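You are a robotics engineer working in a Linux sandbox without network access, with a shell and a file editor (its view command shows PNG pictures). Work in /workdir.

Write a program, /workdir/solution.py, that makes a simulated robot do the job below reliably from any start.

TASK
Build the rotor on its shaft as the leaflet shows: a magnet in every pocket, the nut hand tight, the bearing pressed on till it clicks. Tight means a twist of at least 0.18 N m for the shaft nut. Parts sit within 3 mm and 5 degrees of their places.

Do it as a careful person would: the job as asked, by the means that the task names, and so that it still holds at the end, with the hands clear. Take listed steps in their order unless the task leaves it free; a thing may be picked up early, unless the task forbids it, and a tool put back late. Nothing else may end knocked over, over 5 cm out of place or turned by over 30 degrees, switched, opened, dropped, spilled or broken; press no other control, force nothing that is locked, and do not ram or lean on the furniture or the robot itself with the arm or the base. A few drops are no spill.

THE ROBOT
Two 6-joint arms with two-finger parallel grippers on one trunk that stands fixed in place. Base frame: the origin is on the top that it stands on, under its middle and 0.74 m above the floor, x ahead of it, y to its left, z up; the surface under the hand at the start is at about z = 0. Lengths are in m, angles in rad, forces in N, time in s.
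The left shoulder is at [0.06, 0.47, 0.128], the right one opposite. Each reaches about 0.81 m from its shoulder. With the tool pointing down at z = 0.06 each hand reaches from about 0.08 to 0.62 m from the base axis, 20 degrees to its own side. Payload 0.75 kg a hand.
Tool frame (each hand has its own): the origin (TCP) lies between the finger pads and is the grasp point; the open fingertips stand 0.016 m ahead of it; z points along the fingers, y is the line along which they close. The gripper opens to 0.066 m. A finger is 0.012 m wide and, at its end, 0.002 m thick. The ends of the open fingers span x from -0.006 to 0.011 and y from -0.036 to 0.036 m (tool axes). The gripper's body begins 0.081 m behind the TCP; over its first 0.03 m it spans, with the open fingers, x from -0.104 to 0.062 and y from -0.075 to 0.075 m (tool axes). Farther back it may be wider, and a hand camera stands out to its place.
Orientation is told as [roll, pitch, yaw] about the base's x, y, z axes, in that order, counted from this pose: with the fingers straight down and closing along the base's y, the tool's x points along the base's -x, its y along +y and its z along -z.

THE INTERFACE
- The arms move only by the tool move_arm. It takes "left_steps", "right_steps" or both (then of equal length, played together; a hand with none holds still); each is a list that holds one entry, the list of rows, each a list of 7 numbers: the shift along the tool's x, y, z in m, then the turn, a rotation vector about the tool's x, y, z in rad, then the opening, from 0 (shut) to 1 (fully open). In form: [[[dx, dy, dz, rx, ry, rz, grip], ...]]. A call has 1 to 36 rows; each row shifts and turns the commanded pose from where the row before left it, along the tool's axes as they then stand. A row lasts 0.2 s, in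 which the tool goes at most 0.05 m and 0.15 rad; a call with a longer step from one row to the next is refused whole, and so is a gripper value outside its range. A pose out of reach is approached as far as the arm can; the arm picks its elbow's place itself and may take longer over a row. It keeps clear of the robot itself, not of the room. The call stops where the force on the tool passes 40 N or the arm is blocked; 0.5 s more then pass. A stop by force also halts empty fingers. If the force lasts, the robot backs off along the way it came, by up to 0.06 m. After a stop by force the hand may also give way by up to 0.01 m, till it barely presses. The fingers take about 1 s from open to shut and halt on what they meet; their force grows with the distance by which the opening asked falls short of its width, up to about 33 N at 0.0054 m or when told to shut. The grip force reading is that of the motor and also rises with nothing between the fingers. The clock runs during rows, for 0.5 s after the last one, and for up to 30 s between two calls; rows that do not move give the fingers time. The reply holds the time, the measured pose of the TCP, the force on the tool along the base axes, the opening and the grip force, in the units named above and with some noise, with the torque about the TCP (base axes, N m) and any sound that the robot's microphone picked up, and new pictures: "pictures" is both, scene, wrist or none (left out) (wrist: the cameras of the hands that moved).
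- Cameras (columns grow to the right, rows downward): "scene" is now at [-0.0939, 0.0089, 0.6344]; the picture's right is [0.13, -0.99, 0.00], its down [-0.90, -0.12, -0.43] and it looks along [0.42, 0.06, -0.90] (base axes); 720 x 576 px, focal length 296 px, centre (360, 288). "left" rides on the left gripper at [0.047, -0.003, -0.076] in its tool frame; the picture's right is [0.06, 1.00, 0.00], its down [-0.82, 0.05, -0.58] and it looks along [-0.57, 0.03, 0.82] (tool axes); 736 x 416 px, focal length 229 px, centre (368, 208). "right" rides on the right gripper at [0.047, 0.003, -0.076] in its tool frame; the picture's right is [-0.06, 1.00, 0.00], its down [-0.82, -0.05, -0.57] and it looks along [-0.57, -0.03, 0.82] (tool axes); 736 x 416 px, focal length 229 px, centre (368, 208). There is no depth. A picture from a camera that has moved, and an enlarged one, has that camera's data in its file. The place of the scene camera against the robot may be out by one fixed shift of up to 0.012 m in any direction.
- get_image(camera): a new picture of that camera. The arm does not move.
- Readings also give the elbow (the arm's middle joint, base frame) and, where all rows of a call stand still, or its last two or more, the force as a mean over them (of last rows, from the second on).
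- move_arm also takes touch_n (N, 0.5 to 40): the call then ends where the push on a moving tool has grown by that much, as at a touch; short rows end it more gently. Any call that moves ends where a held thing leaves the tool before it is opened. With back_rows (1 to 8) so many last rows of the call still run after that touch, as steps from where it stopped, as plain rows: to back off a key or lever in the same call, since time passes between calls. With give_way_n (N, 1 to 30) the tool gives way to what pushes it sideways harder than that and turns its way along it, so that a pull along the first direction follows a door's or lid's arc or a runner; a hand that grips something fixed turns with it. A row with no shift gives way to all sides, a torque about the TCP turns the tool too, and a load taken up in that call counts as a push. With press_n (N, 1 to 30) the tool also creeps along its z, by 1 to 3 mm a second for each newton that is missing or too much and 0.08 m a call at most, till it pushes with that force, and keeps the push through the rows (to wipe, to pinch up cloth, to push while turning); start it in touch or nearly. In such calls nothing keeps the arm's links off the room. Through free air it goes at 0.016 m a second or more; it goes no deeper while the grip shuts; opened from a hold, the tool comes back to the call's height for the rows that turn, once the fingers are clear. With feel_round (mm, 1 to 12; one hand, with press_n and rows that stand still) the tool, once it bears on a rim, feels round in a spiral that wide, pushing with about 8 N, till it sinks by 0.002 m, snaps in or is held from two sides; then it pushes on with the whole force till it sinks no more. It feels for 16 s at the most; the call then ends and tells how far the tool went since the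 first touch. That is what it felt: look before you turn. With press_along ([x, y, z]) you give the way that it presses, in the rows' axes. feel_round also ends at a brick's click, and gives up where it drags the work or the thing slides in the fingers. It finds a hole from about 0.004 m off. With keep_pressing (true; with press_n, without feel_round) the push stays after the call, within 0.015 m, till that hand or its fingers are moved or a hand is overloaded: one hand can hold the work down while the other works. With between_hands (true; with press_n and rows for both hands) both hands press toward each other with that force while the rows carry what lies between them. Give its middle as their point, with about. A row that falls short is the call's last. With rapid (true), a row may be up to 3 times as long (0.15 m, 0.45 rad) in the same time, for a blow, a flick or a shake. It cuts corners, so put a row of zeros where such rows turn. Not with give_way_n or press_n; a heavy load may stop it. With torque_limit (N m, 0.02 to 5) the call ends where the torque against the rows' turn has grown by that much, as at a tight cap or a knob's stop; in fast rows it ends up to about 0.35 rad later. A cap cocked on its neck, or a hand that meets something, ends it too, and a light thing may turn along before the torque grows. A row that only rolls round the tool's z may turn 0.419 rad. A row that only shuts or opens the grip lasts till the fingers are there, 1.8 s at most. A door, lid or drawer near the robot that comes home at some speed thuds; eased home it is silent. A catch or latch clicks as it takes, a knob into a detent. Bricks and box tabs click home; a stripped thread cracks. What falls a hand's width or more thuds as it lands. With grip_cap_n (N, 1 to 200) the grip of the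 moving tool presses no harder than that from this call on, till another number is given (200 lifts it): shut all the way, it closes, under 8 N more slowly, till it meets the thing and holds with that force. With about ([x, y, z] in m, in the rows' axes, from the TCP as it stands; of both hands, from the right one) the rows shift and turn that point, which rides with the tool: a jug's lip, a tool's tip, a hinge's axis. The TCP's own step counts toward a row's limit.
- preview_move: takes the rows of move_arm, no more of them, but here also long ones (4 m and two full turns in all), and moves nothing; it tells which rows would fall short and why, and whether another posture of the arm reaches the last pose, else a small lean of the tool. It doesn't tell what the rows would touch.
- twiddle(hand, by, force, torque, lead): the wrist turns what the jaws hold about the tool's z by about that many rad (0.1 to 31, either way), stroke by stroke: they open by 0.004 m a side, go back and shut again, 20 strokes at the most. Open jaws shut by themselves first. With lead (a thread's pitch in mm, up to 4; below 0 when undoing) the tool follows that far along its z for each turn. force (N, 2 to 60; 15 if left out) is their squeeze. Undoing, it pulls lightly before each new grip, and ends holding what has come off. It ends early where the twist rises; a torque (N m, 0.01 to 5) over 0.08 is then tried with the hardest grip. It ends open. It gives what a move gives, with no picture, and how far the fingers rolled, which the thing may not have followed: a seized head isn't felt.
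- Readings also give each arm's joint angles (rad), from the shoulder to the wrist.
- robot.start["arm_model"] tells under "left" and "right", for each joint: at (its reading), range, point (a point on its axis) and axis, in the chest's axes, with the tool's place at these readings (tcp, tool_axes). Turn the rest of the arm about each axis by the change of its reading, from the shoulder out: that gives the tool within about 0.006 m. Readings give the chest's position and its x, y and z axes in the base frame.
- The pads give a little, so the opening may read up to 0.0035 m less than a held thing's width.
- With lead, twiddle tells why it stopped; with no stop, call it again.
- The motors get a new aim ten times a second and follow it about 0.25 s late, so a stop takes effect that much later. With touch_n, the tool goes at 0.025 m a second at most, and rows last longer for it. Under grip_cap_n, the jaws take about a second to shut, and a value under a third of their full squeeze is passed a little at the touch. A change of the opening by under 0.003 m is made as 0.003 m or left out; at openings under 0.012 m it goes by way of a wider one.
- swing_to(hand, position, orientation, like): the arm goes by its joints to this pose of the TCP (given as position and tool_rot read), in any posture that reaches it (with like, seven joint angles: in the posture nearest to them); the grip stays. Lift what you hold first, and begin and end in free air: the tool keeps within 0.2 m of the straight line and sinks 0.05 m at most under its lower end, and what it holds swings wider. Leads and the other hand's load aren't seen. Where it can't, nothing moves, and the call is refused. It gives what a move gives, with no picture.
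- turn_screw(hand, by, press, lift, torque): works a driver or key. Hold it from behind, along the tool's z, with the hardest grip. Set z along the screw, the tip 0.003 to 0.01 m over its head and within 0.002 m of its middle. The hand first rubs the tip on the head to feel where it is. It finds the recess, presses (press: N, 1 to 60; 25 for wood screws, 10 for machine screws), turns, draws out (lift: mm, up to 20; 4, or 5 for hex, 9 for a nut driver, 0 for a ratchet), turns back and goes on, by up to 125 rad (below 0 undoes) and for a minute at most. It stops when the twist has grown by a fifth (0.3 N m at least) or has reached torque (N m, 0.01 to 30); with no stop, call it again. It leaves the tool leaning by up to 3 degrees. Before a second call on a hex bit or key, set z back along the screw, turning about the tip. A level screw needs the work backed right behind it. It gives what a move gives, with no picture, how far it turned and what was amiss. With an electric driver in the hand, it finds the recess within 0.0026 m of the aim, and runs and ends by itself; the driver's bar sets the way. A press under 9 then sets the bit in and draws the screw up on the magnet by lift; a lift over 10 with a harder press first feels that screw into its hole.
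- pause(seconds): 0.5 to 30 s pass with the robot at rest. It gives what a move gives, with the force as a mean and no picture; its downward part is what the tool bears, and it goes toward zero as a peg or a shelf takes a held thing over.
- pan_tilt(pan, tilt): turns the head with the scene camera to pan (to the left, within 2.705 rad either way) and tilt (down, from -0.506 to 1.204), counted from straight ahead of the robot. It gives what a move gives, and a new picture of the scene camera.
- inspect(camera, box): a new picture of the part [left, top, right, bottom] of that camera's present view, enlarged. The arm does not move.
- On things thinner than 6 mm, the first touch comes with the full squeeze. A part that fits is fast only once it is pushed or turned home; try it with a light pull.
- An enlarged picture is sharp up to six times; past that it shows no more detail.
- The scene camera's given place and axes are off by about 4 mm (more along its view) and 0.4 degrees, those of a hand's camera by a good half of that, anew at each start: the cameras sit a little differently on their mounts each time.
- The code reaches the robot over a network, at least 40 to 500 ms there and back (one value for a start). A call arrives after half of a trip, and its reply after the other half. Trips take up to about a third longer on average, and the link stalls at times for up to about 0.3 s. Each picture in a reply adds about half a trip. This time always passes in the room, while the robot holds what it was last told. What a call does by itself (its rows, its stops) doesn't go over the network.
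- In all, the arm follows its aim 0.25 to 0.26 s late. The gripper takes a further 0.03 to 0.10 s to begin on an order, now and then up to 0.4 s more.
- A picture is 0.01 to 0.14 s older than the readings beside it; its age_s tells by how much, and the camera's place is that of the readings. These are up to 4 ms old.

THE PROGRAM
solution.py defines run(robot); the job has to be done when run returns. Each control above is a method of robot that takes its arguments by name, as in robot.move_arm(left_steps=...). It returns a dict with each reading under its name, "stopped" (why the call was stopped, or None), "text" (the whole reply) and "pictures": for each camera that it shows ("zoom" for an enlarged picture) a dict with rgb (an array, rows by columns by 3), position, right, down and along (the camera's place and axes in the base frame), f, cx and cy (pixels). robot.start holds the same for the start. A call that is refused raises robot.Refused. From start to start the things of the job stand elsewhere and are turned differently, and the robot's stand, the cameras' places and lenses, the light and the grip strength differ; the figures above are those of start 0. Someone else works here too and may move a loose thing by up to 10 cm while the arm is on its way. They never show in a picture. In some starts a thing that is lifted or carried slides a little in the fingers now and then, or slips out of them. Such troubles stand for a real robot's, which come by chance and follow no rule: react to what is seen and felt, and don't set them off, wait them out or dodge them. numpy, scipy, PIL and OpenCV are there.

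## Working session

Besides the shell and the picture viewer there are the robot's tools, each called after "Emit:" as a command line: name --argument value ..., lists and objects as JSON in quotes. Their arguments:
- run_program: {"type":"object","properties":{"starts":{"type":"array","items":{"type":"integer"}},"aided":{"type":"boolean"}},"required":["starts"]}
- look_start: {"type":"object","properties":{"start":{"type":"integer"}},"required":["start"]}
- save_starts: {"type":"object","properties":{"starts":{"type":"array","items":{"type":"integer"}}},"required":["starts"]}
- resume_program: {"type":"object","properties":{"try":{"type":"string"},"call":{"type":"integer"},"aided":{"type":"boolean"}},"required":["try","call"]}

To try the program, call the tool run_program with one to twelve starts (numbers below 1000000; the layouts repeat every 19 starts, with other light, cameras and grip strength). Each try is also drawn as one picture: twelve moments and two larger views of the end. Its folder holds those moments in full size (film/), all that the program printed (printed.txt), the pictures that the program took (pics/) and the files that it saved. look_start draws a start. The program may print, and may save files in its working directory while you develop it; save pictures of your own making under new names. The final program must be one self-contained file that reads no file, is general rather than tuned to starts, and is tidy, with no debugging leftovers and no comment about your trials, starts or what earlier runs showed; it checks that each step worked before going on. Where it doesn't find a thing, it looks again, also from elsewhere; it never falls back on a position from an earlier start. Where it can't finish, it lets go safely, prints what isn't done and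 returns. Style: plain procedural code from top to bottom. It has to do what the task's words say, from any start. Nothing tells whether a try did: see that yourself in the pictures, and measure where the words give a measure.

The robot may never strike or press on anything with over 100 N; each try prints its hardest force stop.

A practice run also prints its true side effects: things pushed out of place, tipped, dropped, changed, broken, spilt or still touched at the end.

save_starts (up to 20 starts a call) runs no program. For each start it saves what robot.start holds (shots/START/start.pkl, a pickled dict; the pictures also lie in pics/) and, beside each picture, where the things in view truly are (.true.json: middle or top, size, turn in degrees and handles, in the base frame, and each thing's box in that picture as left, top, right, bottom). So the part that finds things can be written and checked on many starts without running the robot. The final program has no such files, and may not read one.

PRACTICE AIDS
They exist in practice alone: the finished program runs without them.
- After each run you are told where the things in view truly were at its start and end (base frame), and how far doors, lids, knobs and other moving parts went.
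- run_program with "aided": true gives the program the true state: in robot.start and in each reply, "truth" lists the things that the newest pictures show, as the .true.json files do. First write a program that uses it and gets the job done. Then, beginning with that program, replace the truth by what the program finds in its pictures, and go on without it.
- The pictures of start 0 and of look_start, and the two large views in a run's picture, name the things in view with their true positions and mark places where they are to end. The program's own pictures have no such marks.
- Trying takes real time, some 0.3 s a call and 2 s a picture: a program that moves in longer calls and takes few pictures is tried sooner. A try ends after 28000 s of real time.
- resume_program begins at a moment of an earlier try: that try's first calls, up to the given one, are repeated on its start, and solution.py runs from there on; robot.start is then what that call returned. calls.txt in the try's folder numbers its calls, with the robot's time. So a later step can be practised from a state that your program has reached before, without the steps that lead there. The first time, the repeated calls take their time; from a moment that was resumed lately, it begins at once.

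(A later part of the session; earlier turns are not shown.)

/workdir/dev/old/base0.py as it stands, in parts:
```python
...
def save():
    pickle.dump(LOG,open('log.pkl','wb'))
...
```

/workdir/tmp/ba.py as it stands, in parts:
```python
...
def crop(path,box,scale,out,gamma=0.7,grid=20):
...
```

```bash
cd /workdir; md5sum solution.py; wc -l solution.py; ls dev; ls runs | tail -30; cat dev/pockets.py; cat dev/strip.py
```

```text
8d2ca1f3346e09507621c607b25c7876  solution.py
2006 solution.py
build.sh
check.py
dbg.py
debug.py
exp.sh
lg.sh
lib.py
looks.py
mont.py
off.py
old
p1_geom.py
p2_models.py
p3_vision.py
p4_arm.py
p5_look.py
p6_plan.py
p7_handle.py
p8_mount.py
p9_a_astray.py
p9_z_run.py
pockets.py
probe.py
rl.sh
show.py
strip.py
sub.py
sum.sh
069_start135
069_start136
069_start137
069_start138
069_start139
069_start140
069_start141
069_start142
069_start143
069_start144
069_start145
070_start1060
070_start1061
070_start1062
070_start1063
070_start1064
070_start1065
070_start1066
070_start1067
070_start1068
070_start1069
070_start1070
070_start1071
071_start1072
071_start1073
071_start1074
071_start1075
071_start1076
071_start1077
071_start1078
import sys, glob, json, numpy as np
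from PIL import Image, ImageDraw
tiles=[]; ends=[]
for r in sorted(glob.glob('runs/'+sys.argv[1])):
    pics=sorted(glob.glob(r+'/pics/*_zoom.json'))
    info=[]
    for p in pics:
        j=json.load(open(p)); im=Image.open(p[:-4]+'png').convert('RGB')
        if j['position'][2]>0.45: continue
        w,h=im.size; d=np.array(j['along'])+(w/2-j['cx'])/j['f']*np.array(j['right'])+(h/2-j['cy'])/j['f']*np.array(j['down'])
        o=np.array(j['position']); hit=o+d*(0.075-o[2])/d[2]
        a=np.array(im)[h//4:3*h//4, w//2-h//4:w//2+h//4].astype(float)
        info.append((p,hit,np.mean(a[...,0]>1.3*a[...,2]),o[2],im))
    stand=info[-1][1]
    c=[i for i in info if np.linalg.norm(i[1][:2]-stand[:2])<0.05 and i[2]<0.06 and i[3]>0.2]
    p,_,_,_,im=c[-1]
    w,h=im.size; t=im.crop((w//2-h//2-20,0,w//2+h//2+20,h)).resize((380,346)); ImageDraw.Draw(t).text((4,4),r[5:]+' '+p.split('/')[-1][:3],fill='yellow'); tiles.append(t)
    e=Image.open(sorted(glob.glob(r+'/film/*.png'))[-1]).convert('RGB'); W,H=e.size
    e=e.crop((int(W*.2),int(H*.2),int(W*.8),int(H*.7))).resize((500,333)); ImageDraw.Draw(e).text((4,4),r[5:],fill='yellow'); ends.append(e)
for name,ts,cols in (('/tmp/pockets.png',tiles,4),('/tmp/ends.png',ends,3)):
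    w,h=ts[0].size; M=Image.new('RGB',(w*cols,h*((len(ts)+cols-1)//cols)))
    for k,t in enumerate(ts): M.paste(t,(k%cols*w,k//cols*h))
    M.save(name)
import glob, json, sys
from PIL import Image, ImageDraw
run,lo,hi=sys.argv[1],int(sys.argv[2]),int(sys.argv[3]); cols=int(sys.argv[4]) if len(sys.argv)>4 else 7
num=lambda q:int(q.split('/')[-1].split('_')[0])
ps=sorted([q for q in glob.glob('runs/%s/pics/*_zoom.png'%run) if json.load(open(q[:-3]+'json'))['position'][2]<0.45 and lo<=num(q)<=hi],key=num)
W=1720//cols; H=W*416//736
M=Image.new('RGB',(W*cols,H*((len(ps)+cols-1)//cols)))
for i,p in enumerate(ps):
    im=Image.open(p).convert('RGB').resize((W,H)); ImageDraw.Draw(im).text((3,3),'%d'%num(p),fill='yellow'); M.paste(im,(i%cols*W,i//cols*H))
M.save('/tmp/ev.png')
```

```bash
cd /workdir; cat dev/p8_mount.py
```

```text
# ---------------------------------------------------------------- mounting


def wiggle(arm, T, radius, turn):
    """Presses toward the pose while circling round it and twisting to and fro."""
    path = []
    for s in np.linspace(0, 1, 24):
        a, r = 6 * np.pi * s, radius * min(1, 0.25 + s, 8 * (1 - s))
        change = np.array([r * np.cos(a), r * np.sin(a), 0, 0, 0, turn * np.sin(5 * np.pi * s)])
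        path.append(joints_for(arm, nudged(T, change)))
    drive(arm, path, learn=False)


def lower(arm, held, seat, step, wiggles):
    """Takes the held part down to the seat, wiggling it where it catches. Gives how far above the seat it stays."""
    tries, height = 0, (arm.tool @ held)[2, 3]
    while height > seat[2, 3] + 0.0012:
        goal = max(min(seat[2, 3] - 0.0005, height - 0.003), height - step)
        move(arm, at_height(seat, goal) @ inv(held), 0.003, learn=False, rest=3)
        state(arm, 'lower %.1f' % (goal / MM), at_height(seat, goal) @ inv(held))  #D
        before, height = height, (arm.tool @ held)[2, 3]
        if height > seat[2, 3] + 0.0012 and before - height < 0.4 * (before - goal):
            if tries == wiggles or height < seat[2, 3] + 0.0025:
                break
            tries += 1
            wiggle(arm, at_height(seat, height - 0.005) @ inv(held), (0.8 + 0.6 * tries) * MM, (0.5 + tries) * DEG)
            state(arm, 'wiggled', at_height(seat, height - 0.005) @ inv(held))  #D
            height = (arm.tool @ held)[2, 3]
    log('reached', '%.1f' % (height / MM))  #D
    return height - seat[2, 3]


def turn_seat(job, arm, part, held, seat):
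    """Of the seat's equal turns, the one that leaves the hand the most room."""
    solids = obstacles(job, seat)
    options = [seat] if part.name in KEYWAYS else turned(seat, grasp_turns(part) / DEG)

    def worth(S):
        tool = S @ inv(held)
        camera_outside = (S[:3, 3] - job.stand[:3, 3])[:2] @ tool[:2, 0] > 0.01
        return merit(room(arm, tool, open_for(part), solids)) + 0.02 * camera_outside

    return max(options, key=worth)


def slide_on(arm, part, held, seat):
    """Brings the part over the shaft's tip, takes it down and lets go. If it stays far above its seat,
    it is lifted off again instead. Tells whether it has let go."""
    travel(arm, at_height(seat, SHAFT_TIP + 0.018) @ inv(held))
    held = see_held(arm, part, held)
    glide(arm, at_height(seat, SHAFT_TIP + 0.004) @ inv(held), 1)
    glide(arm, at_height(seat, 0.112 if part is A_BEARING else 0.101) @ inv(held), 0.6)
    state(arm, 'over', at_height(seat, 0.101) @ inv(held))  #D
    if lower(arm, held, seat, 0.006, 4) > 0.012:
        move(arm, at_height(arm.tool, CRUISE), 0.005, learn=False)
        return False
    let_go(arm, open_for(part))
    return True


def see_stack(job, arm, held=None):
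    """The hand's view of the mounted stack, and the stack's pose in it."""
    stack = at_height(job.stand, STACK_FOOT)
    view = hand_view(arm, stack[:3, 3] + 0.025 * UP, 0.035)
    if held is not None:
        hide(view, apply(arm.tool @ held, A_MAGNET.solid), 5)
    hide(view, apply(job.stand, cylinder(8.3, 81, 122)), 3)
    T = fit(view, stack, STACK, (1.5, 1.5, 0.5, 0.2, 0.2, 3), (2, 1.5, 1, 0.6, 0.5, 0.4))
    log('stack', '%.2f' % support(view, T, STACK)[0], xyh(T), truth_of(A_STACK, T))  #D
    return view, T if support(view, T, STACK)[0] > 0.6 else stack


def drop_in(job, arm, held, seat):
    """Sets the magnet into its pocket and lets go. Where it misses the pocket, it tries a little to the side.
    Tells whether it has let go."""
    in_stack = inv(at_height(job.stand, STACK_FOOT)) @ seat
    travel(arm, at_height(seat, STACK_TOP + 0.02) @ inv(held))
    for x, y in [(0, 0), (0, 0), (0.8, 0), (-0.8, 0), (0, 0.6), (0, -0.6), (1.6, 0), (-1.6, 0), (2.4, 0), (-2.4, 0)]:
        held = see_held(arm, A_MAGNET, held)
        pocket = see_stack(job, arm, held)[1] @ in_stack @ pose((x * MM, y * MM, 0))
        glide(arm, at_height(pocket, STACK_TOP + 0.002) @ inv(held), 0.5)
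        state(arm, 'over', at_height(pocket, STACK_TOP + 0.002) @ inv(held))  #D
        if lower(arm, held, at_height(pocket, STACK_TOP - 0.01), 0.005, 1) < 0.005:
            let_go(arm, open_for(A_MAGNET))
            return True
        move(arm, at_height(seat, STACK_TOP + 0.02) @ inv(held), 0.005)
    return False


def mount(job, arm, part, held, seat):
    """Puts the held part in its place, turned as suits the hand. Tells whether it has let go."""
    seat = turn_seat(job, arm, part, held, seat)
    return drop_in(job, arm, held, seat) if part is A_MAGNET else slide_on(arm, part, held, seat)


def see_on_shaft(job, arm, part, low, high):
    """The part's pose, if it is on the shaft between these heights."""
    middle = job.stand[:3, 3] + (low + high + part.height) / 2 * UP
    view = hand_view(arm, middle, part.radius + 0.008 + (high - low) / 4)
    hide(view, apply(job.stand, cylinder(6.3, min((high + part.height) / MM, 112), 122)), 3)
    edges = NUT_CROWN if part is A_NUT else part.outline
    poses = turned(job.stand, np.arange(0, part.period or 1, 4))
    T = closest_fit(view, poses, edges, grid(0.002, 0.001, np.arange(low, high, MM)), (1, 1, 1.5, 0.3, 0.3, 5))
    hide(view, apply(job.stand, cylinder(8.3 if T[2, 3] < 0.085 else 6.3, (T[2, 3] + part.height) / MM, 122)), 3)
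    log('on shaft', part.name, '%.2f %.2f' % (closeness(view, T, edges), support(view, T, edges)[0]), xyh(T), truth_of(part, T))  #D
    return T if closeness(view, T, edges) > 0.42 and coloured_like(view, part, T) else None


def pocket_is_filled(job, arm, seat):
    """A magnet's end is as light as the stack's top, an empty pocket is dark. Nor may the magnet stand out."""
    view, stack = see_stack(job, arm)
    pocket = stack @ inv(at_height(job.stand, STACK_FOOT)) @ seat
    patches = [apply(pocket, cuboid(xs, np.arange(-6, 7), [32])) for xs in ((-1.5, 0, 1.5), (-4.2, 4))]
    inside, around = (np.median(sample(view.image, project(view, patch)[None])) for patch in patches)
    scores = [closeness(view, shifted(pocket, z * MM * UP), MAGNET_END) for z in range(25)]
    log('pocket', '%.0f %.0f' % (inside, around), '%.2f %.2f' % (max(scores[:4]), max(scores[4:])), np.argmax(scores))  #D
    return inside > 0.7 * around and max(scores[4:]) < max(max(scores[:4]) + 0.2, 0.7)


def is_seated(job, arm, part, seat):
    """Looks from above whether the part is in its place."""
    if part is A_MAGNET:
        return pocket_is_filled(job, arm, seat)
    P = see_on_shaft(job, arm, part, seat[2, 3] - 0.002, 0.112)
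    return P is not None and P[2, 3] < seat[2, 3] + 0.004


# ---------------------------------------------------------------- tightening the nut and pressing the bearing

TIGHT = 0.32  # N m, leaving the joint's friction and a margin over the 0.18 that is asked


def twist(arm):
    return arm.reply[arm.name + "_ft_torque"][2]


def rolled(arm, T, angle):
    """The pose, turned about its own z so that the last joint reads this angle."""
    return T @ pose(axes=rz(angle - joints_for(arm, T)[5]))


def roll_range(job, arm):
    """The widest range of the last joint in which the hand has room to turn on the nut."""
    solids, start = obstacles(job, at_height(job.stand, NUT_SEAT)), over_shaft(job, NUT_SEAT)
    angles = np.arange(-165, 166, 5) * DEG
    free = [min(room(arm, T, open_for(A_NUT), solids), spare_reach(arm, at_height(T, 0.14))) > ENOUGH
            for T in (rolled(arm, start, angle) for angle in angles)]
    ends = np.flatnonzero(np.diff(np.r_[False, free, False])).reshape(-1, 2)
    first, last = ends[np.diff(ends).argmax()] if len(ends) else (0, 1)
    return angles[first], angles[last - 1]


def over_shaft(job, z):
    """The tool's pose with its fingertips at this height on the shaft's axis."""
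    return hand_pose(job.stand[:3, 3] + (z + TIPS) * UP, 0)


def grip_nut(job, arm, z, low):
    """Grips the nut, whose underside is near z, by its flats, with the last joint as near to low as may be.
    Gives the tool's pose for that grip, and the nut's height as this hand sees it."""
    nut = see_on_shaft(job, arm, A_NUT, z - 0.004, z + 0.005)
    flats = arm.joints[5]
    if nut is not None:
        z, flats = (z + nut[2, 3]) / 2, joints_for(arm, hand_pose(nut[:3, 3], heading(nut)))[5]
    grasp = rolled(arm, over_shaft(job, z + 0.0035), low + (flats - low) % (60 * DEG))
    move(arm, at_height(grasp, max(arm.tool[2, 3] - 0.001, grasp[2, 3])), learn=False)
    if arm.tool[2, 3] > grasp[2, 3] + 0.003:
        glide(arm, grasp, 0)
    settle(arm, grasp, (1.5, 1.5, 2), 6)
    set_opening(arm, 0)
    state(arm, 'gripped', grasp)  #D
    return grasp, z


def tighten(arm, T, high):
    """Turns on in small steps as long as the nut resists. Tells whether it is tight."""
    goal = arm.joints[5]
    for step in range(30):
        goal += 0.03
        if goal > high + 0.1 or not holds(arm, A_NUT) or step > 3 and twist(arm) < 0.09:
            return False
        drive(arm, [joints_for(arm, rolled(arm, T, goal))], rest=3, learn=False)
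        log('tighten', 'j6 %.1f' % (arm.joints[5] / DEG), twist(arm), arm.gap)  #D
        if twist(arm) > TIGHT or twist(arm) > 0.8 * TIGHT and arm.gap > A_NUT.width - 0.0003:
            return True
    return False


def turn_nut(arm, grasp, high, press, stride):
    """One stroke on the gripped nut, pressing so far (m) beyond the thread's lead. Tells whether the nut is tight."""
    first = arm.joints[5]
    while arm.joints[5] < high - 0.15 and holds(arm, A_NUT):
        start = arm.joints[5]
        path = [joints_for(arm, rolled(arm, shifted(grasp, -(press + PITCH * (a - first) / (2 * np.pi)) * UP), a))
                for a in np.arange(start, high, stride)[1:34]]
        free = drive(arm, path, learn=False, torque_limit=0.16) and twist(arm) < 0.12
        state(arm, 'turned %.0f twist %.2f' % ((arm.joints[5] - start) / DEG, twist(arm)), true_pose(arm, path[-1]))  #D
        if not free and tighten(arm, shifted(grasp, -PITCH * (arm.joints[5] - first) / (2 * np.pi) * UP), high):
            return True
        if arm.joints[5] < start + 0.02:
            break
    return False


def screw_down(job):
    """Runs the nut down stroke by stroke and tightens it."""
    def worth(arm):
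        return np.ptp(roll_range(job, arm)) + 50 * min(spare_reach(arm, over_shaft(job, 0.1)), 0.06) + (arm is job.last)

    arm = max(job.arms, key=worth)
    low, high = roll_range(job, arm)
    log('screw', arm.name, [np.array(roll_range(job, a)) / DEG for a in job.arms])  #D
    use(job, arm)
    arm.opening, z, left = open_for(A_NUT), THREAD_START, THREAD_START - NUT_SEAT
    if norm(arm.tool[:2, 3] - job.stand[:2, 3]) > 0.02:
        travel(arm, rolled(arm, over_shaft(job, 0.135), low))
    for stroke in range(int(80 / max(high - low - 30 * DEG, 0.5))):
        grasp, z = grip_nut(job, arm, z, low)
        first = arm.joints[5]
        try:
            tight = turn_nut(arm, grasp, high, 0.002 * (stroke == 0), 0.14 if left > 0.002 else 0.06)
        except Slipped:
            tight = False
        lead = PITCH * (arm.joints[5] - first) / (2 * np.pi)
        z, left, last_twist = z - lead, left - lead, twist(arm)
        log('stroke', stroke, 'z %.1f left %.1f' % (z / MM, left / MM))  #D
        relax(arm)
        set_opening(arm, open_for(A_NUT))
        if tight:
            let_go(arm, open_for(A_NUT))
            if z > NUT_SEAT + 0.004:
                raise Trouble("the nut binds before it is down")
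            print("The nut is tightened with %.2f N m." % last_twist)
            return
    raise Trouble("the nut does not get tight")


def press_home(job):
    """Presses on the bearing's inner ring with the fingertips, harder and harder. Tells whether it has clicked."""
    on_top = over_shaft(job, BEARING_CATCH + A_BEARING.height)
    solids = obstacles(job, at_height(job.stand, BEARING_SEAT))
    options = [(arm, T @ pose((-0.0035, 0, 0))) for arm in job.arms for T in turned(on_top, range(0, 360, 20))]
    worths = [merit(room(arm, T, 0.044, solids)) + 0.01 * (arm is job.last) - 0.002 * abs(roll(arm, T) - arm.joints[5])
              for arm, T in options]
    arm, T = options[np.argmax(worths)]
    use(job, arm)
    travel(arm, shifted(T, 0.02 * UP))
    set_opening(arm, 0.0145)
    settle(arm, shifted(T, 0.02 * UP), (1, 2, 1), 4)
    glide(arm, shifted(T, 0.002 * UP), 0.6)
    for force in range(6, 35, 4):
        pressed = push(arm, T, force)
        state(arm, 'push %d' % force, T)  #D
        if arm.clicked or not pressed or force_on(arm)[2] > 31:
            break
    let_go(arm, 0.0145)
    return any(hand.clicked for hand in job.arms)
```

```bash
cd /workdir; cat dev/p9_z_run.py
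```

```text
# ---------------------------------------------------------------- the job


HEAD_POSES = [(0.0, 1.15), (0.35, 1.0), (-0.35, 1.0)]  # pan, tilt
WANTED = [  # what is to be found, how many of it, and how high they lie
    (A_STAND, 1, 0), (A_TRAY, 1, 0), (A_DISC, 2, PEG), (A_STACK, 1, 0), (A_BEARING, 1, 0), (A_NUT, 1, 0)]


def find_things(job):
    """Finds the things on the table, with the head turned another way if some aren't seen.
    Loose parts that are still missing are searched for with the hands' cameras when their turn comes."""
    found = {part.name: [] for part, _, _ in WANTED}
    for job.head in HEAD_POSES:
        job.first_view = job.view = survey(job)
        job.sheets = hide_sheets(job.view)
        for part, count, rest in WANTED:
            found[part.name] = max(find_in_scene(job.view, part, count, rest), found[part.name], key=len)
        if all(len(found[part.name]) == count for part, count, _ in WANTED):
            break
    if not found["stand"] or not found["tray"]:
        raise Trouble("the shaft's stand or the magnets' tray is not to be seen")
    job.stand, job.tray = (pose(T[:3, 3] * (1, 1, 0), rz(heading(T))) for T in found["stand"] + found["tray"])
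    job.lying = dict(found, magnet=[job.tray @ T for T in TRAY_SLOTS])
    job.pegs = [P[:3, 3] * (1, 1, 0) for P in job.lying["disc"]]
    job.homes = loose_solids(job)
    job.built = [apply(job.stand, cylinder(*size)) for size in STAND_SOLIDS]


def prepare(job):
    """Finds the things, calibrates both arms on the stand, and sees where the shaft's key is."""
    find_things(job)
    views = []
    for arm in job.arms[::-1]:
        use(job, arm)
        views += calibrate(arm, job.stand)
    job.stand = face_key(job.stand, views)


def bring(job, part, place):
    """Takes a part of this kind to its place on the stand."""
    seat = job.stand @ place
    astray = None
    for _ in range(12):
        if astray is not None or not job.lying[part.name]:
            recover(job, part, job.stand[:3, 3] if astray is None else astray, seat)
        arm, P, at_once = choose(job, part, seat)
        use(job, arm)
        astray = None
        if not go_over(job, arm, part, P, seat):
            continue
        try:
            held = take(job, arm, part, P, seat)
            if held is None:
                let_go(arm, open_for(part))
                astray = P[:3, 3]
            elif not at_once or not mount(job, arm, part, held, seat):
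                relay(job, arm, part, held)
            elif is_seated(job, arm, part, seat):
                break
            else:
                astray = arm.tool[:3, 3]
        except Slipped:
            log('SLIPPED', xyh(arm.tool))  #D
            astray = arm.tool[:3, 3]
            let_go(arm, open_for(part))
            if norm(astray[:2] - seat[:2, 3]) < 0.02 and is_seated(job, arm, part, seat):
                break
    else:
        raise Trouble("the %s does not get to its place" % part.name)
    job.built.append(apply(seat, part.solid))


def fit_bearing(job):
    """Puts the bearing on and presses it till it clicks. Its faces look alike, but it clicks one way up only:
    if it stays silent, it is taken off, turned over and put on again."""
    place = pose(BEARING_CATCH * UP)
    for arm in job.arms:
        arm.clicked = False
    for _ in range(5):
        bring(job, A_BEARING, place)
        if any(press_home(job) for _ in range(2)):
            print("The bearing is home, with a click.")
            return
        job.built.pop()
        recover(job, A_BEARING, (job.stand @ place)[:3, 3], job.stand @ place)
        turn_over(job, A_BEARING)
    raise Trouble("the bearing does not click")


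STEPS = [("first disc", bring, A_DISC, pose(COLLAR * UP)),
         ("stack", bring, A_STACK, pose(STACK_FOOT * UP)),
         *(("magnet %d" % (k + 1), bring, A_MAGNET, pose(STACK_FOOT * UP) @ T) for k, T in enumerate(POCKETS)),
         ("second disc", bring, A_DISC, pose(STACK_TOP * UP)),
         ("nut", bring, A_NUT, pose(THREAD_START * UP)),
         ("tightening the nut", screw_down),
         ("bearing", fit_bearing)]


def build(job):
    while job.steps:
        _, action, *details = job.steps[0]
        log('=====', job.steps[0][0], 'checkpoint', DBG.n); checkpoint(job)  #D
        action(job, *details)
        job.steps.pop(0)
    for arm in job.arms:
        park(arm)


def set_down(job, arm):
    """Lowers what the hand still holds onto a bare place, unless it is on the shaft."""
    on_shaft = norm(arm.tool[:2, 3] - job.stand[:2, 3]) < 0.03 and arm.tool[2, 3] < SHAFT_TIP + TIPS
    for spot in [] if on_shaft else free_spots(job, arm.tool[:3, 3])[:1]:
        T = pose(spot + 0.05 * UP, arm.tool[:3, :3])
        travel(arm, shifted(T, 0.02 * UP))
        touch_down(arm, T, -UP, 0.045)


def withdraw(job, arm):
    """Lets go as gently as may be and takes the hand away."""
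    failures = Trouble, Slipped, job.robot.Refused
    if arm.opening == 0 and arm.gap > 0.002:
        with suppress(*failures):
            set_down(job, arm)
    with suppress(*failures):
        let_go(arm, min(arm.gap + 0.012, FULL_GAP))
        park(arm)


def run(robot):
    arms = [make_arm(robot, name) for name in ("left", "right")]
    job = SimpleNamespace(robot=robot, arms=arms, last=None, failed=[], steps=list(STEPS))
    try:
        prepare(job)
        build(job)
    except (Trouble, Slipped, robot.Refused) as trouble:
        log('TROUBLE', repr(trouble), traceback.format_exc())  #D
        print("Not done:", ", ".join(step[0] for step in job.steps), "-", str(trouble) or "a part has slipped")
        for arm in sorted(arms, key=lambda arm: arm is not job.last):
            withdraw(job, arm)
```

```bash
cd /workdir; python3 dev/pockets.py '07[01]_*'; ls runs/071_start1072; cat runs/071_start1072/printed.txt; ls runs/071_start1072/pics | grep png | tr '\n' ' '
```

```text
calls.txt
film
film.png
pics
printed.txt
solution.py
The nut is tightened with 0.34 N m.
The bearing is home, with a click.
000_left.png 000_right.png 000_scene.png 003_scene.png 004_scene.png 005_zoom.png 006_zoom.png 007_zoom.png 008_zoom.png 009_right.png 012_zoom.png 015_zoom.png 017_zoom.png 020_zoom.png 024_left.png 026_zoom.png 029_zoom.png 031_zoom.png 034_zoom.png 039_zoom.png 045_zoom.png 051_zoom.png 057_zoom.png 086_zoom.png 091_zoom.png 098_zoom.png 111_zoom.png 117_zoom.png 146_zoom.png 152_zoom.png 155_zoom.png 167_zoom.png 173_zoom.png 174_zoom.png 187_zoom.png 191_zoom.png 195_zoom.png 202_zoom.png 208_zoom.png 209_zoom.png 223_zoom.png 227_zoom.png 231_zoom.png 238_zoom.png 244_zoom.png 245_zoom.png 260_zoom.png 264_zoom.png 267_zoom.png 275_zoom.png 280_zoom.png 281_zoom.png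 293_zoom.png 298_zoom.png 303_zoom.png 310_zoom.png 317_zoom.png 318_zoom.png 329_zoom.png 330_zoom.png 343_zoom.png 344_zoom.png 363_zoom.png 367_zoom.png 372_zoom.png 384_zoom.png 389_zoom.png 390_zoom.png 404_zoom.png 409_zoom.png 414_zoom.png 423_zoom.png 428_zoom.png 449_zoom.png 454_zoom.png 457_zoom.png 463_zoom.png 468_zoom.png 487_zoom.png 488_zoom.png 500_zoom.png 511_zoom.png 522_zoom.png 531_zoom.png 540_zoom.png 551_zoom.png 564_zoom.png 588_zoom.png 592_zoom.png 597_zoom.png 602_zoom.png 623_zoom.png 
```

View /tmp/pockets.png

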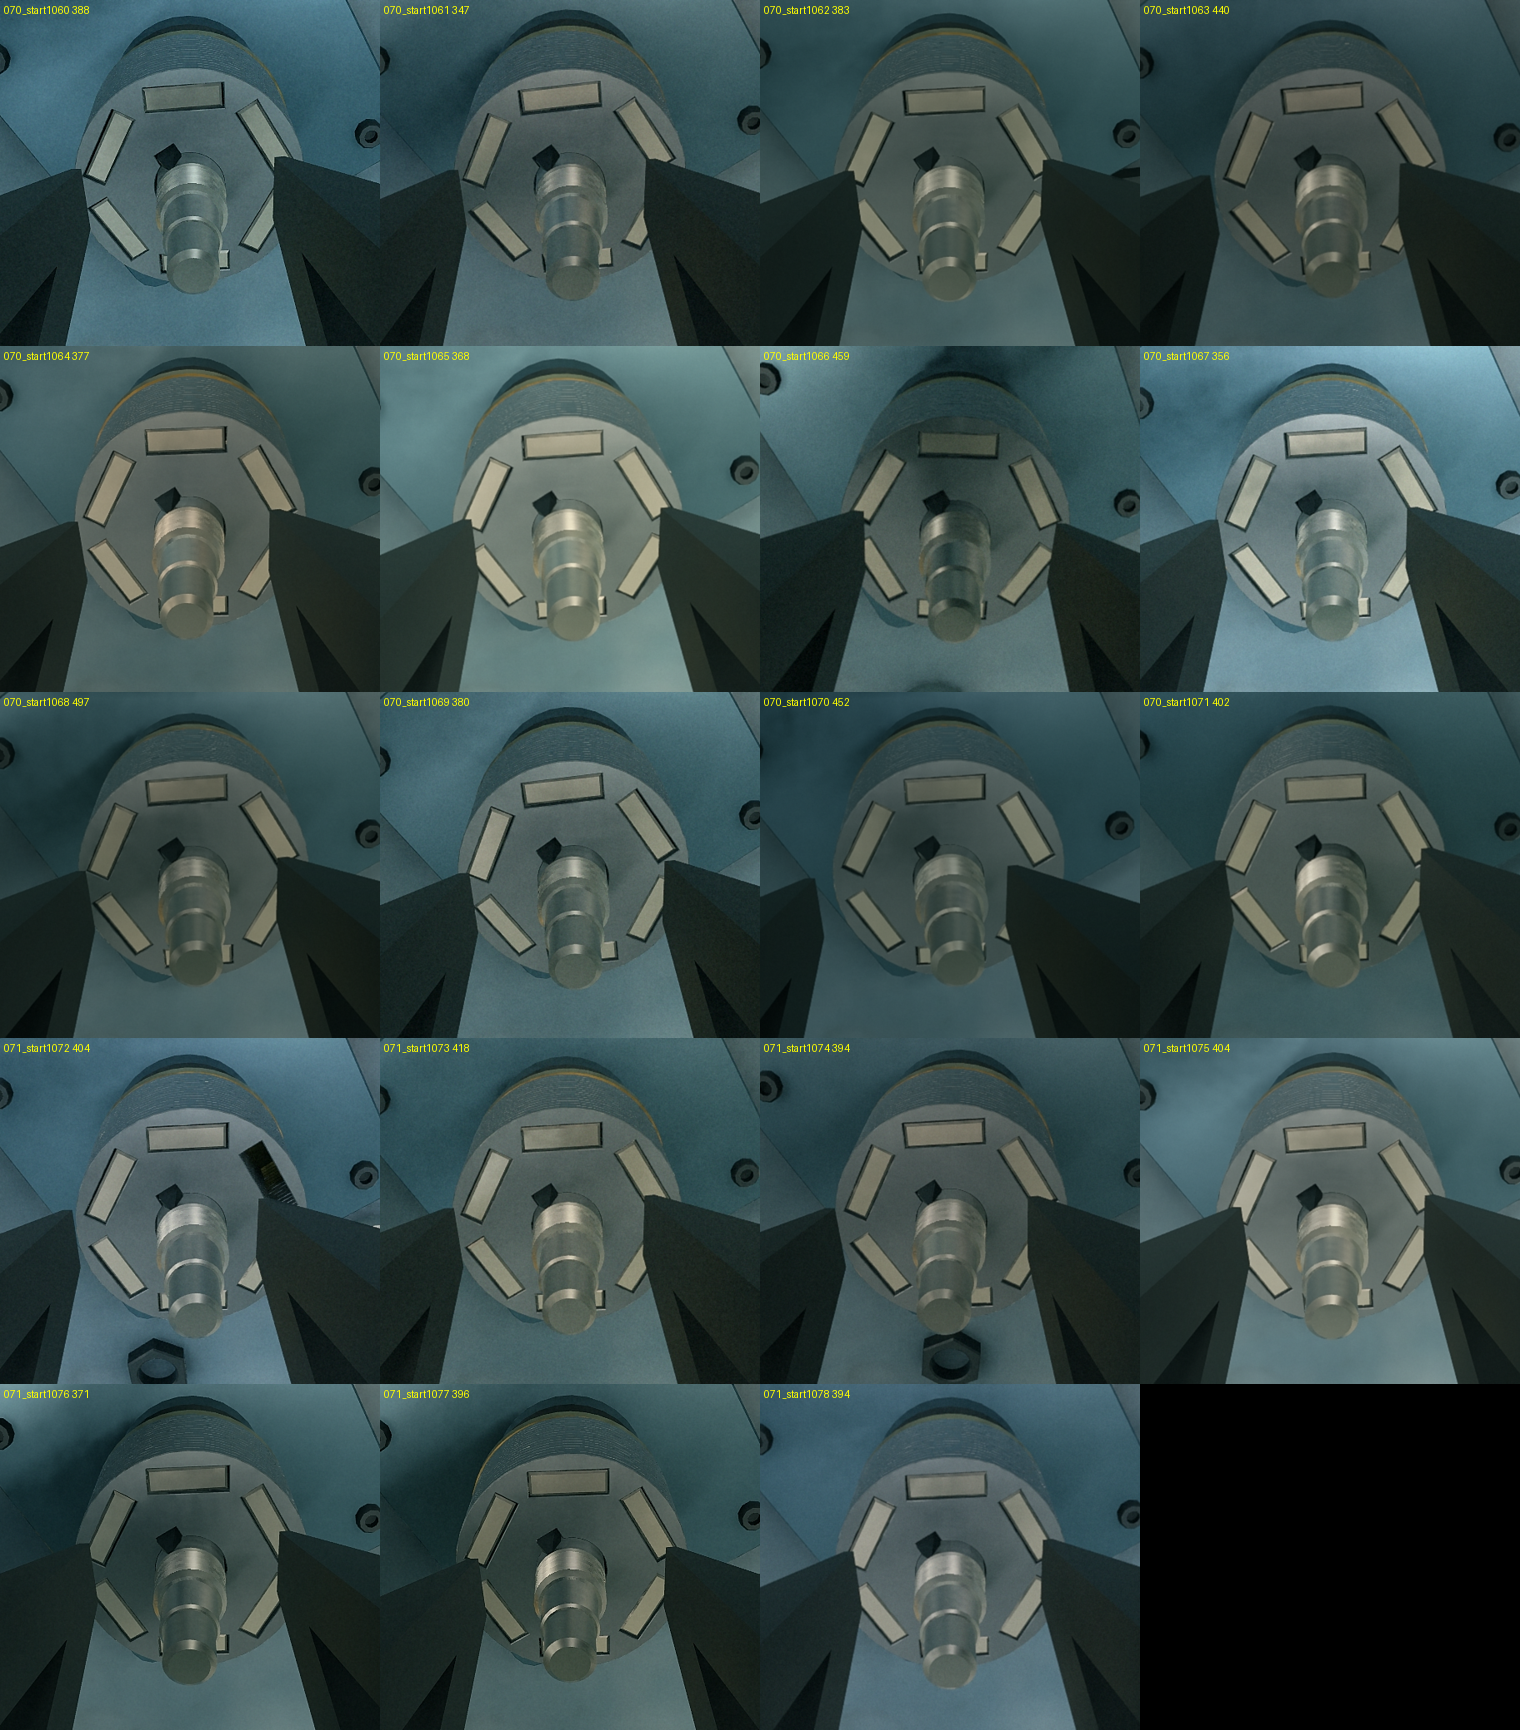

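```bash
cd /workdir; python3 dev/strip.py 071_start1072 295 404 4; sed -n '285,350p' runs/071_start1072/calls.txt | cut -c1-200
```

```text
285 408.5 s move_arm
286 410.2 s move_arm
287 416.0 s move_arm
288 417.6 s move_arm
289 419.7 s move_arm
290 419.8 s inspect
291 420.0 s inspect
292 421.4 s move_arm
293 422.8 s move_arm
294 424.0 s move_arm
295 425.2 s move_arm
296 426.4 s move_arm
297 428.1 s move_arm
298 429.8 s move_arm
299 431.4 s move_arm
300 437.2 s move_arm
301 438.9 s move_arm
302 440.9 s move_arm
303 441.0 s inspect
304 441.2 s inspect
305 442.5 s move_arm
306 443.8 s move_arm
307 445.0 s move_arm
308 446.2 s move_arm
309 447.4 s move_arm
310 448.6 s move_arm
311 449.9 s move_arm
312 451.5 s move_arm
313 453.1 s move_arm
314 454.8 s move_arm
315 456.4 s move_arm
316 462.2 s move_arm
317 463.9 s move_arm
318 465.1 s move_arm
319 466.5 s move_arm
320 468.2 s move_arm
321 468.3 s inspect
322 469.6 s move_arm
323 473.4 s move_arm
324 475.7 s move_arm
325 475.8 s inspect
326 476.8 s move_arm
327 478.2 s move_arm
328 479.5 s move_arm
329 480.7 s move_arm
330 480.8 s inspect
331 482.2 s move_arm
332 483.4 s move_arm
333 484.6 s move_arm
334 485.9 s move_arm
335 487.1 s move_arm
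336 488.4 s move_arm
337 489.6 s move_arm
338 490.8 s move_arm
339 492.1 s move_arm
340 493.8 s move_arm
341 493.9 s inspect
342 495.8 s move_arm
343 497.6 s move_arm
344 500.3 s move_arm
345 501.9 s move_arm
346 502.0 s inspect
347 502.2 s inspect
348 503.5 s move_arm
349 504.8 s move_arm
350 506.0 s move_arm
```

View /tmp/ev.png

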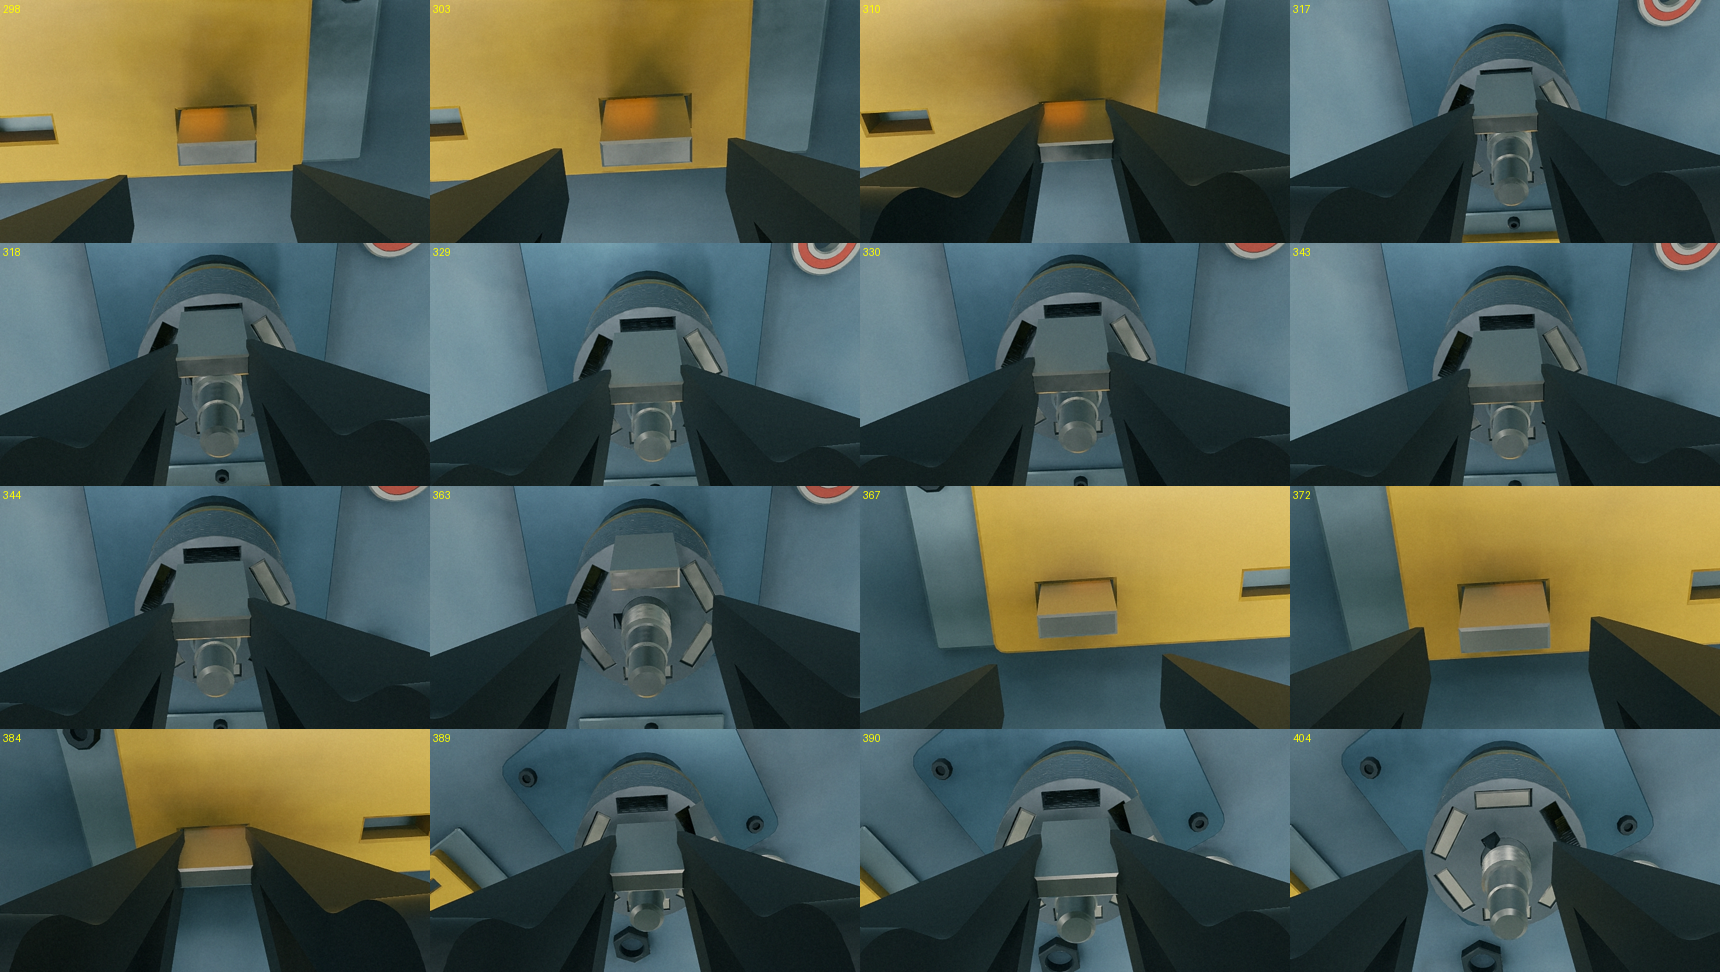

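```bash
cd /workdir; python3 - <<'E'
from PIL import Image, ImageDraw
ns=[281,293,317,318,329,330,343,344,363,389]
M=Image.new('RGB',(4*430,3*416))
for i,n in enumerate(ns):
    im=Image.open('runs/071_start1072/pics/%03d_zoom.png'%n).convert('RGB'); print(im.size)
    w,h=im.size
    im=im.crop((w//2-215*w//736,0,w//2+215*w//736,h)).resize((430,416)); ImageDraw.Draw(im).text((3,3),str(n),fill='yellow'); M.paste(im,(i%4*430,i//4*416))
M.save('/tmp/ev.png')
E
cat dev/p7_handle.py
```

```text
(736, 416)
(736, 416)
(736, 416)
(736, 416)
(736, 416)
(736, 416)
(736, 416)
(736, 416)
(736, 416)
(736, 416)
# ---------------------------------------------------------------- taking and putting down


def see_keyway(view, part, T):
    """The part's pose, turned so that its x points to its keyway."""
    options, scores = turned(T, np.arange(0, 360, part.period or 3)), []
    for P in options:
        offset, contrast, _, _ = measure(view, P, KEYWAYS[part.name], 0.8 * MM)
        scores.append(np.sum(np.sqrt(contrast) * np.exp(-(offset / (0.5 * MM)) ** 2)))
    log('keyway', np.sort(scores)[::-1][:8] / len(part.detail))  #D
    edges = np.vstack([part.outline, part.detail])
    return fit(view, options[np.argmax(scores)], edges, (1, 1, 1, 0.3, 0.3, 5), (0.8, 0.6, 0.5, 0.4))


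def see_lying(arm, part, P, half):
    """The pose of the part that lies upright, if the hand's camera finds it within half of P."""
    view = hand_view(arm, P[:3, 3] + part.height / 2 * UP, max(part.radius, part.height / 2) + half)
    share, T = locate(view, part, [P[:3, 3]], half, max(0.001, part.radius / 25), 6)[0]
    log('lying', part.name, '%.2f' % share, xyh(T), truth_of(part, T))  #D
    if share < 0.6:
        return None
    if part.name in KEYWAYS:
        return see_keyway(view, part, T)
    return min(turned(T, np.arange(0, 360, part.period or 10)), key=lambda Q: abs(wrap(heading(Q) - heading(P))))


def holds(arm, part):
    return abs(arm.gap + 0.0008 - part.width) < 0.003


def see_held(arm, part, held, just_taken=False):
    """The part's pose in the tool's frame. Just taken, it is at the height at which it lay; later it may have slid."""
    if not holds(arm, part):
        raise Slipped
    view = hand_view(arm, apply(arm.tool @ held, (0, 0, part.height / 2)), max(part.radius, part.height / 2) + 0.01)
    view.camera, view.hidden[:] = arm.mount, 0
    edges = part.outline if just_taken else np.vstack([part.outline, part.detail])
    slides = np.arange(-3, max(10, (part.height - part.tips) / MM), 1.5)
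    if just_taken:
        doubt, changes = (2, 0.5, 0.5, 0.4, 0.4, 3), [(x, 0) for x in (0, 0.7, -0.7, 1.5, -1.5)]
    else:
        doubt, changes = (0.4, 0.5, 1.5, 0.5, 0.5, 1.5), [(0, z) for z in slides]
    results = []
    for x, z in changes:
        T = fit(view, shifted(held, (x * MM, 0, z * MM)), edges, doubt, (1, 0.6, 0.5, 0.4))
        results.append((closeness(view, T, edges) - 0.02 * abs(x) - 0.01 * min(abs(z), 8), T))
    if not just_taken and max(share for share, _ in results) < 0.55:
        shifts = cuboid(np.arange(-13, 14), [0], slides)
        T = closest_fit(view, turned(held, range(-15, 16, 3)), edges, shifts, (1, 0.5, 1.5, 1, 3, 3))
        results.append((closeness(view, T, edges) - 0.15, T))
    share, T = max(results, key=lambda entry: entry[0])
    log('held', part.name, '%.2f %.2f' % (share, support(view, T, edges)[0]), (difference(T, held) / U).round(1), 'in hand', T[:3, 3] / MM, 'at', xyh(arm.tool @ T), truth_of(part, arm.tool @ T))  #D
    return T if share > 0.3 else held


def use(job, arm):
    job.last = arm
    for other in job.arms:
        if other is not arm:
            park(other)


def forget(job, part, P):
    job.lying[part.name] = [Q for Q in job.lying[part.name] if Q is not P]


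def let_go(arm, gap):
    """Opens to the gap and takes the hand up. Fingers that have shut on nothing
    rise before they open, as they may be in the bore of what they have lost."""
    relax(arm)
    if arm.gap < 0.002:
        with suppress(Slipped):
            move(arm, shifted(arm.tool, 0.015 * UP), 0.005, learn=False)
    set_opening(arm, gap)
    move(arm, within_reach(arm, at_height(arm.tool, max(0.15, arm.tool[2, 3]))), 0.01)


def lifts(arm, way):
    """Takes up what has just been gripped, along the way, unless a light pull shows that it is fast."""
    start = arm.tool
    for rise in (0.005, 0.009):
        move(arm, shifted(start, rise * way), learn=False, rest=3)
        state(arm, 'lift', shifted(start, rise * way))  #D
        if force_on(arm)[2] < -10 and arm.tool[2, 3] < start[2, 3] + rise * way[2] / 2:
            return False
    move(arm, shifted(start, 0.025 * way), 0.006, rest=1)
    return True


def go_over(job, arm, part, P, seat):
    """Takes the open hand over the part. Tells whether the arm gets there."""
    grasp = grasp_pose(part, P, best_turn(job, arm, part, P, seat)[0])
    over = at_height(grasp, max(0.075, P[2, 3] + part.height + 0.035))
    arm.opening = open_for(part)
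    if gets_to(arm, over):
        return True
    arm.barred.append(grasp)
    return False


def take(job, arm, part, P, seat):
    """Picks up the upright part under the hand, that was seen at P. Gives its pose in the tool's frame, or None."""
    hover = arm.tool[2, 3]
    forget(job, part, P)
    P = see_lying(arm, part, P, 0.008 if part is A_MAGNET else 0.02)
    if P is None:
        return None
    turn = best_turn(job, arm, part, P, seat)[0]
    above = shifted(grasp_pose(part, P, turn), (part.height - part.tips + 0.005) * UP)
    if abs(roll(arm, above) - arm.joints[5]) > 25 * DEG:
        if not gets_to(arm, at_height(above, hover)):
            arm.barred.append(grasp_pose(part, P, turn))
            return None
    else:
        move(arm, at_height(above, hover), rest=0, learn=False)
    move(arm, above, 0.01)
    settle(arm, above, (1, 2, 1), 4)
    P = see_lying(arm, part, P, 0.005)
    if P is None:
        return None
    grasp = grasp_pose(part, P, turn)
    if not glide(arm, grasp, 0.8):
        return None
    state(arm, 'settled', grasp)  #D
    set_opening(arm, 0)
    state(arm, 'shut', grasp)  #D
    if not holds(arm, part):
        return None
    held = inv(arm.tool) @ P
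    held[1, 3] = 0
    held = see_held(arm, part, held, just_taken=True)
    move(arm, shifted(grasp, 0.025 * UP), 0.006, rest=1)
    return held


def put_down(job, arm, part, held, axes, gap):
    """Sets the held part on a free spot, with these axes but for a turn about the vertical. Gives its pose."""
    for _ in range(4):
        T = plan_put(job, arm, part, held, axes, gap)
        log('put at', xyh(T), xyh(T @ held))  #D
        if gets_to(arm, shifted(T, 0.03 * UP)):
            touch_down(arm, T, -UP, 0.012)
        if arm.gap < 0.002:
            raise Slipped
        if is_at(arm, T, 0.018):
            P = arm.tool @ held
            let_go(arm, gap)
            return shifted(P, -apply(P, part.solid)[:, 2].min() * UP)
        arm.barred.append(T)
    raise Trouble("the %s hand finds no place to put the %s down" % (arm.name, part.name))


def relay(job, arm, part, held):
    """Puts the upright part down where either hand can take it."""
    job.lying[part.name].append(levelled(part, put_down(job, arm, part, held, np.eye(3), open_for(part))))
```

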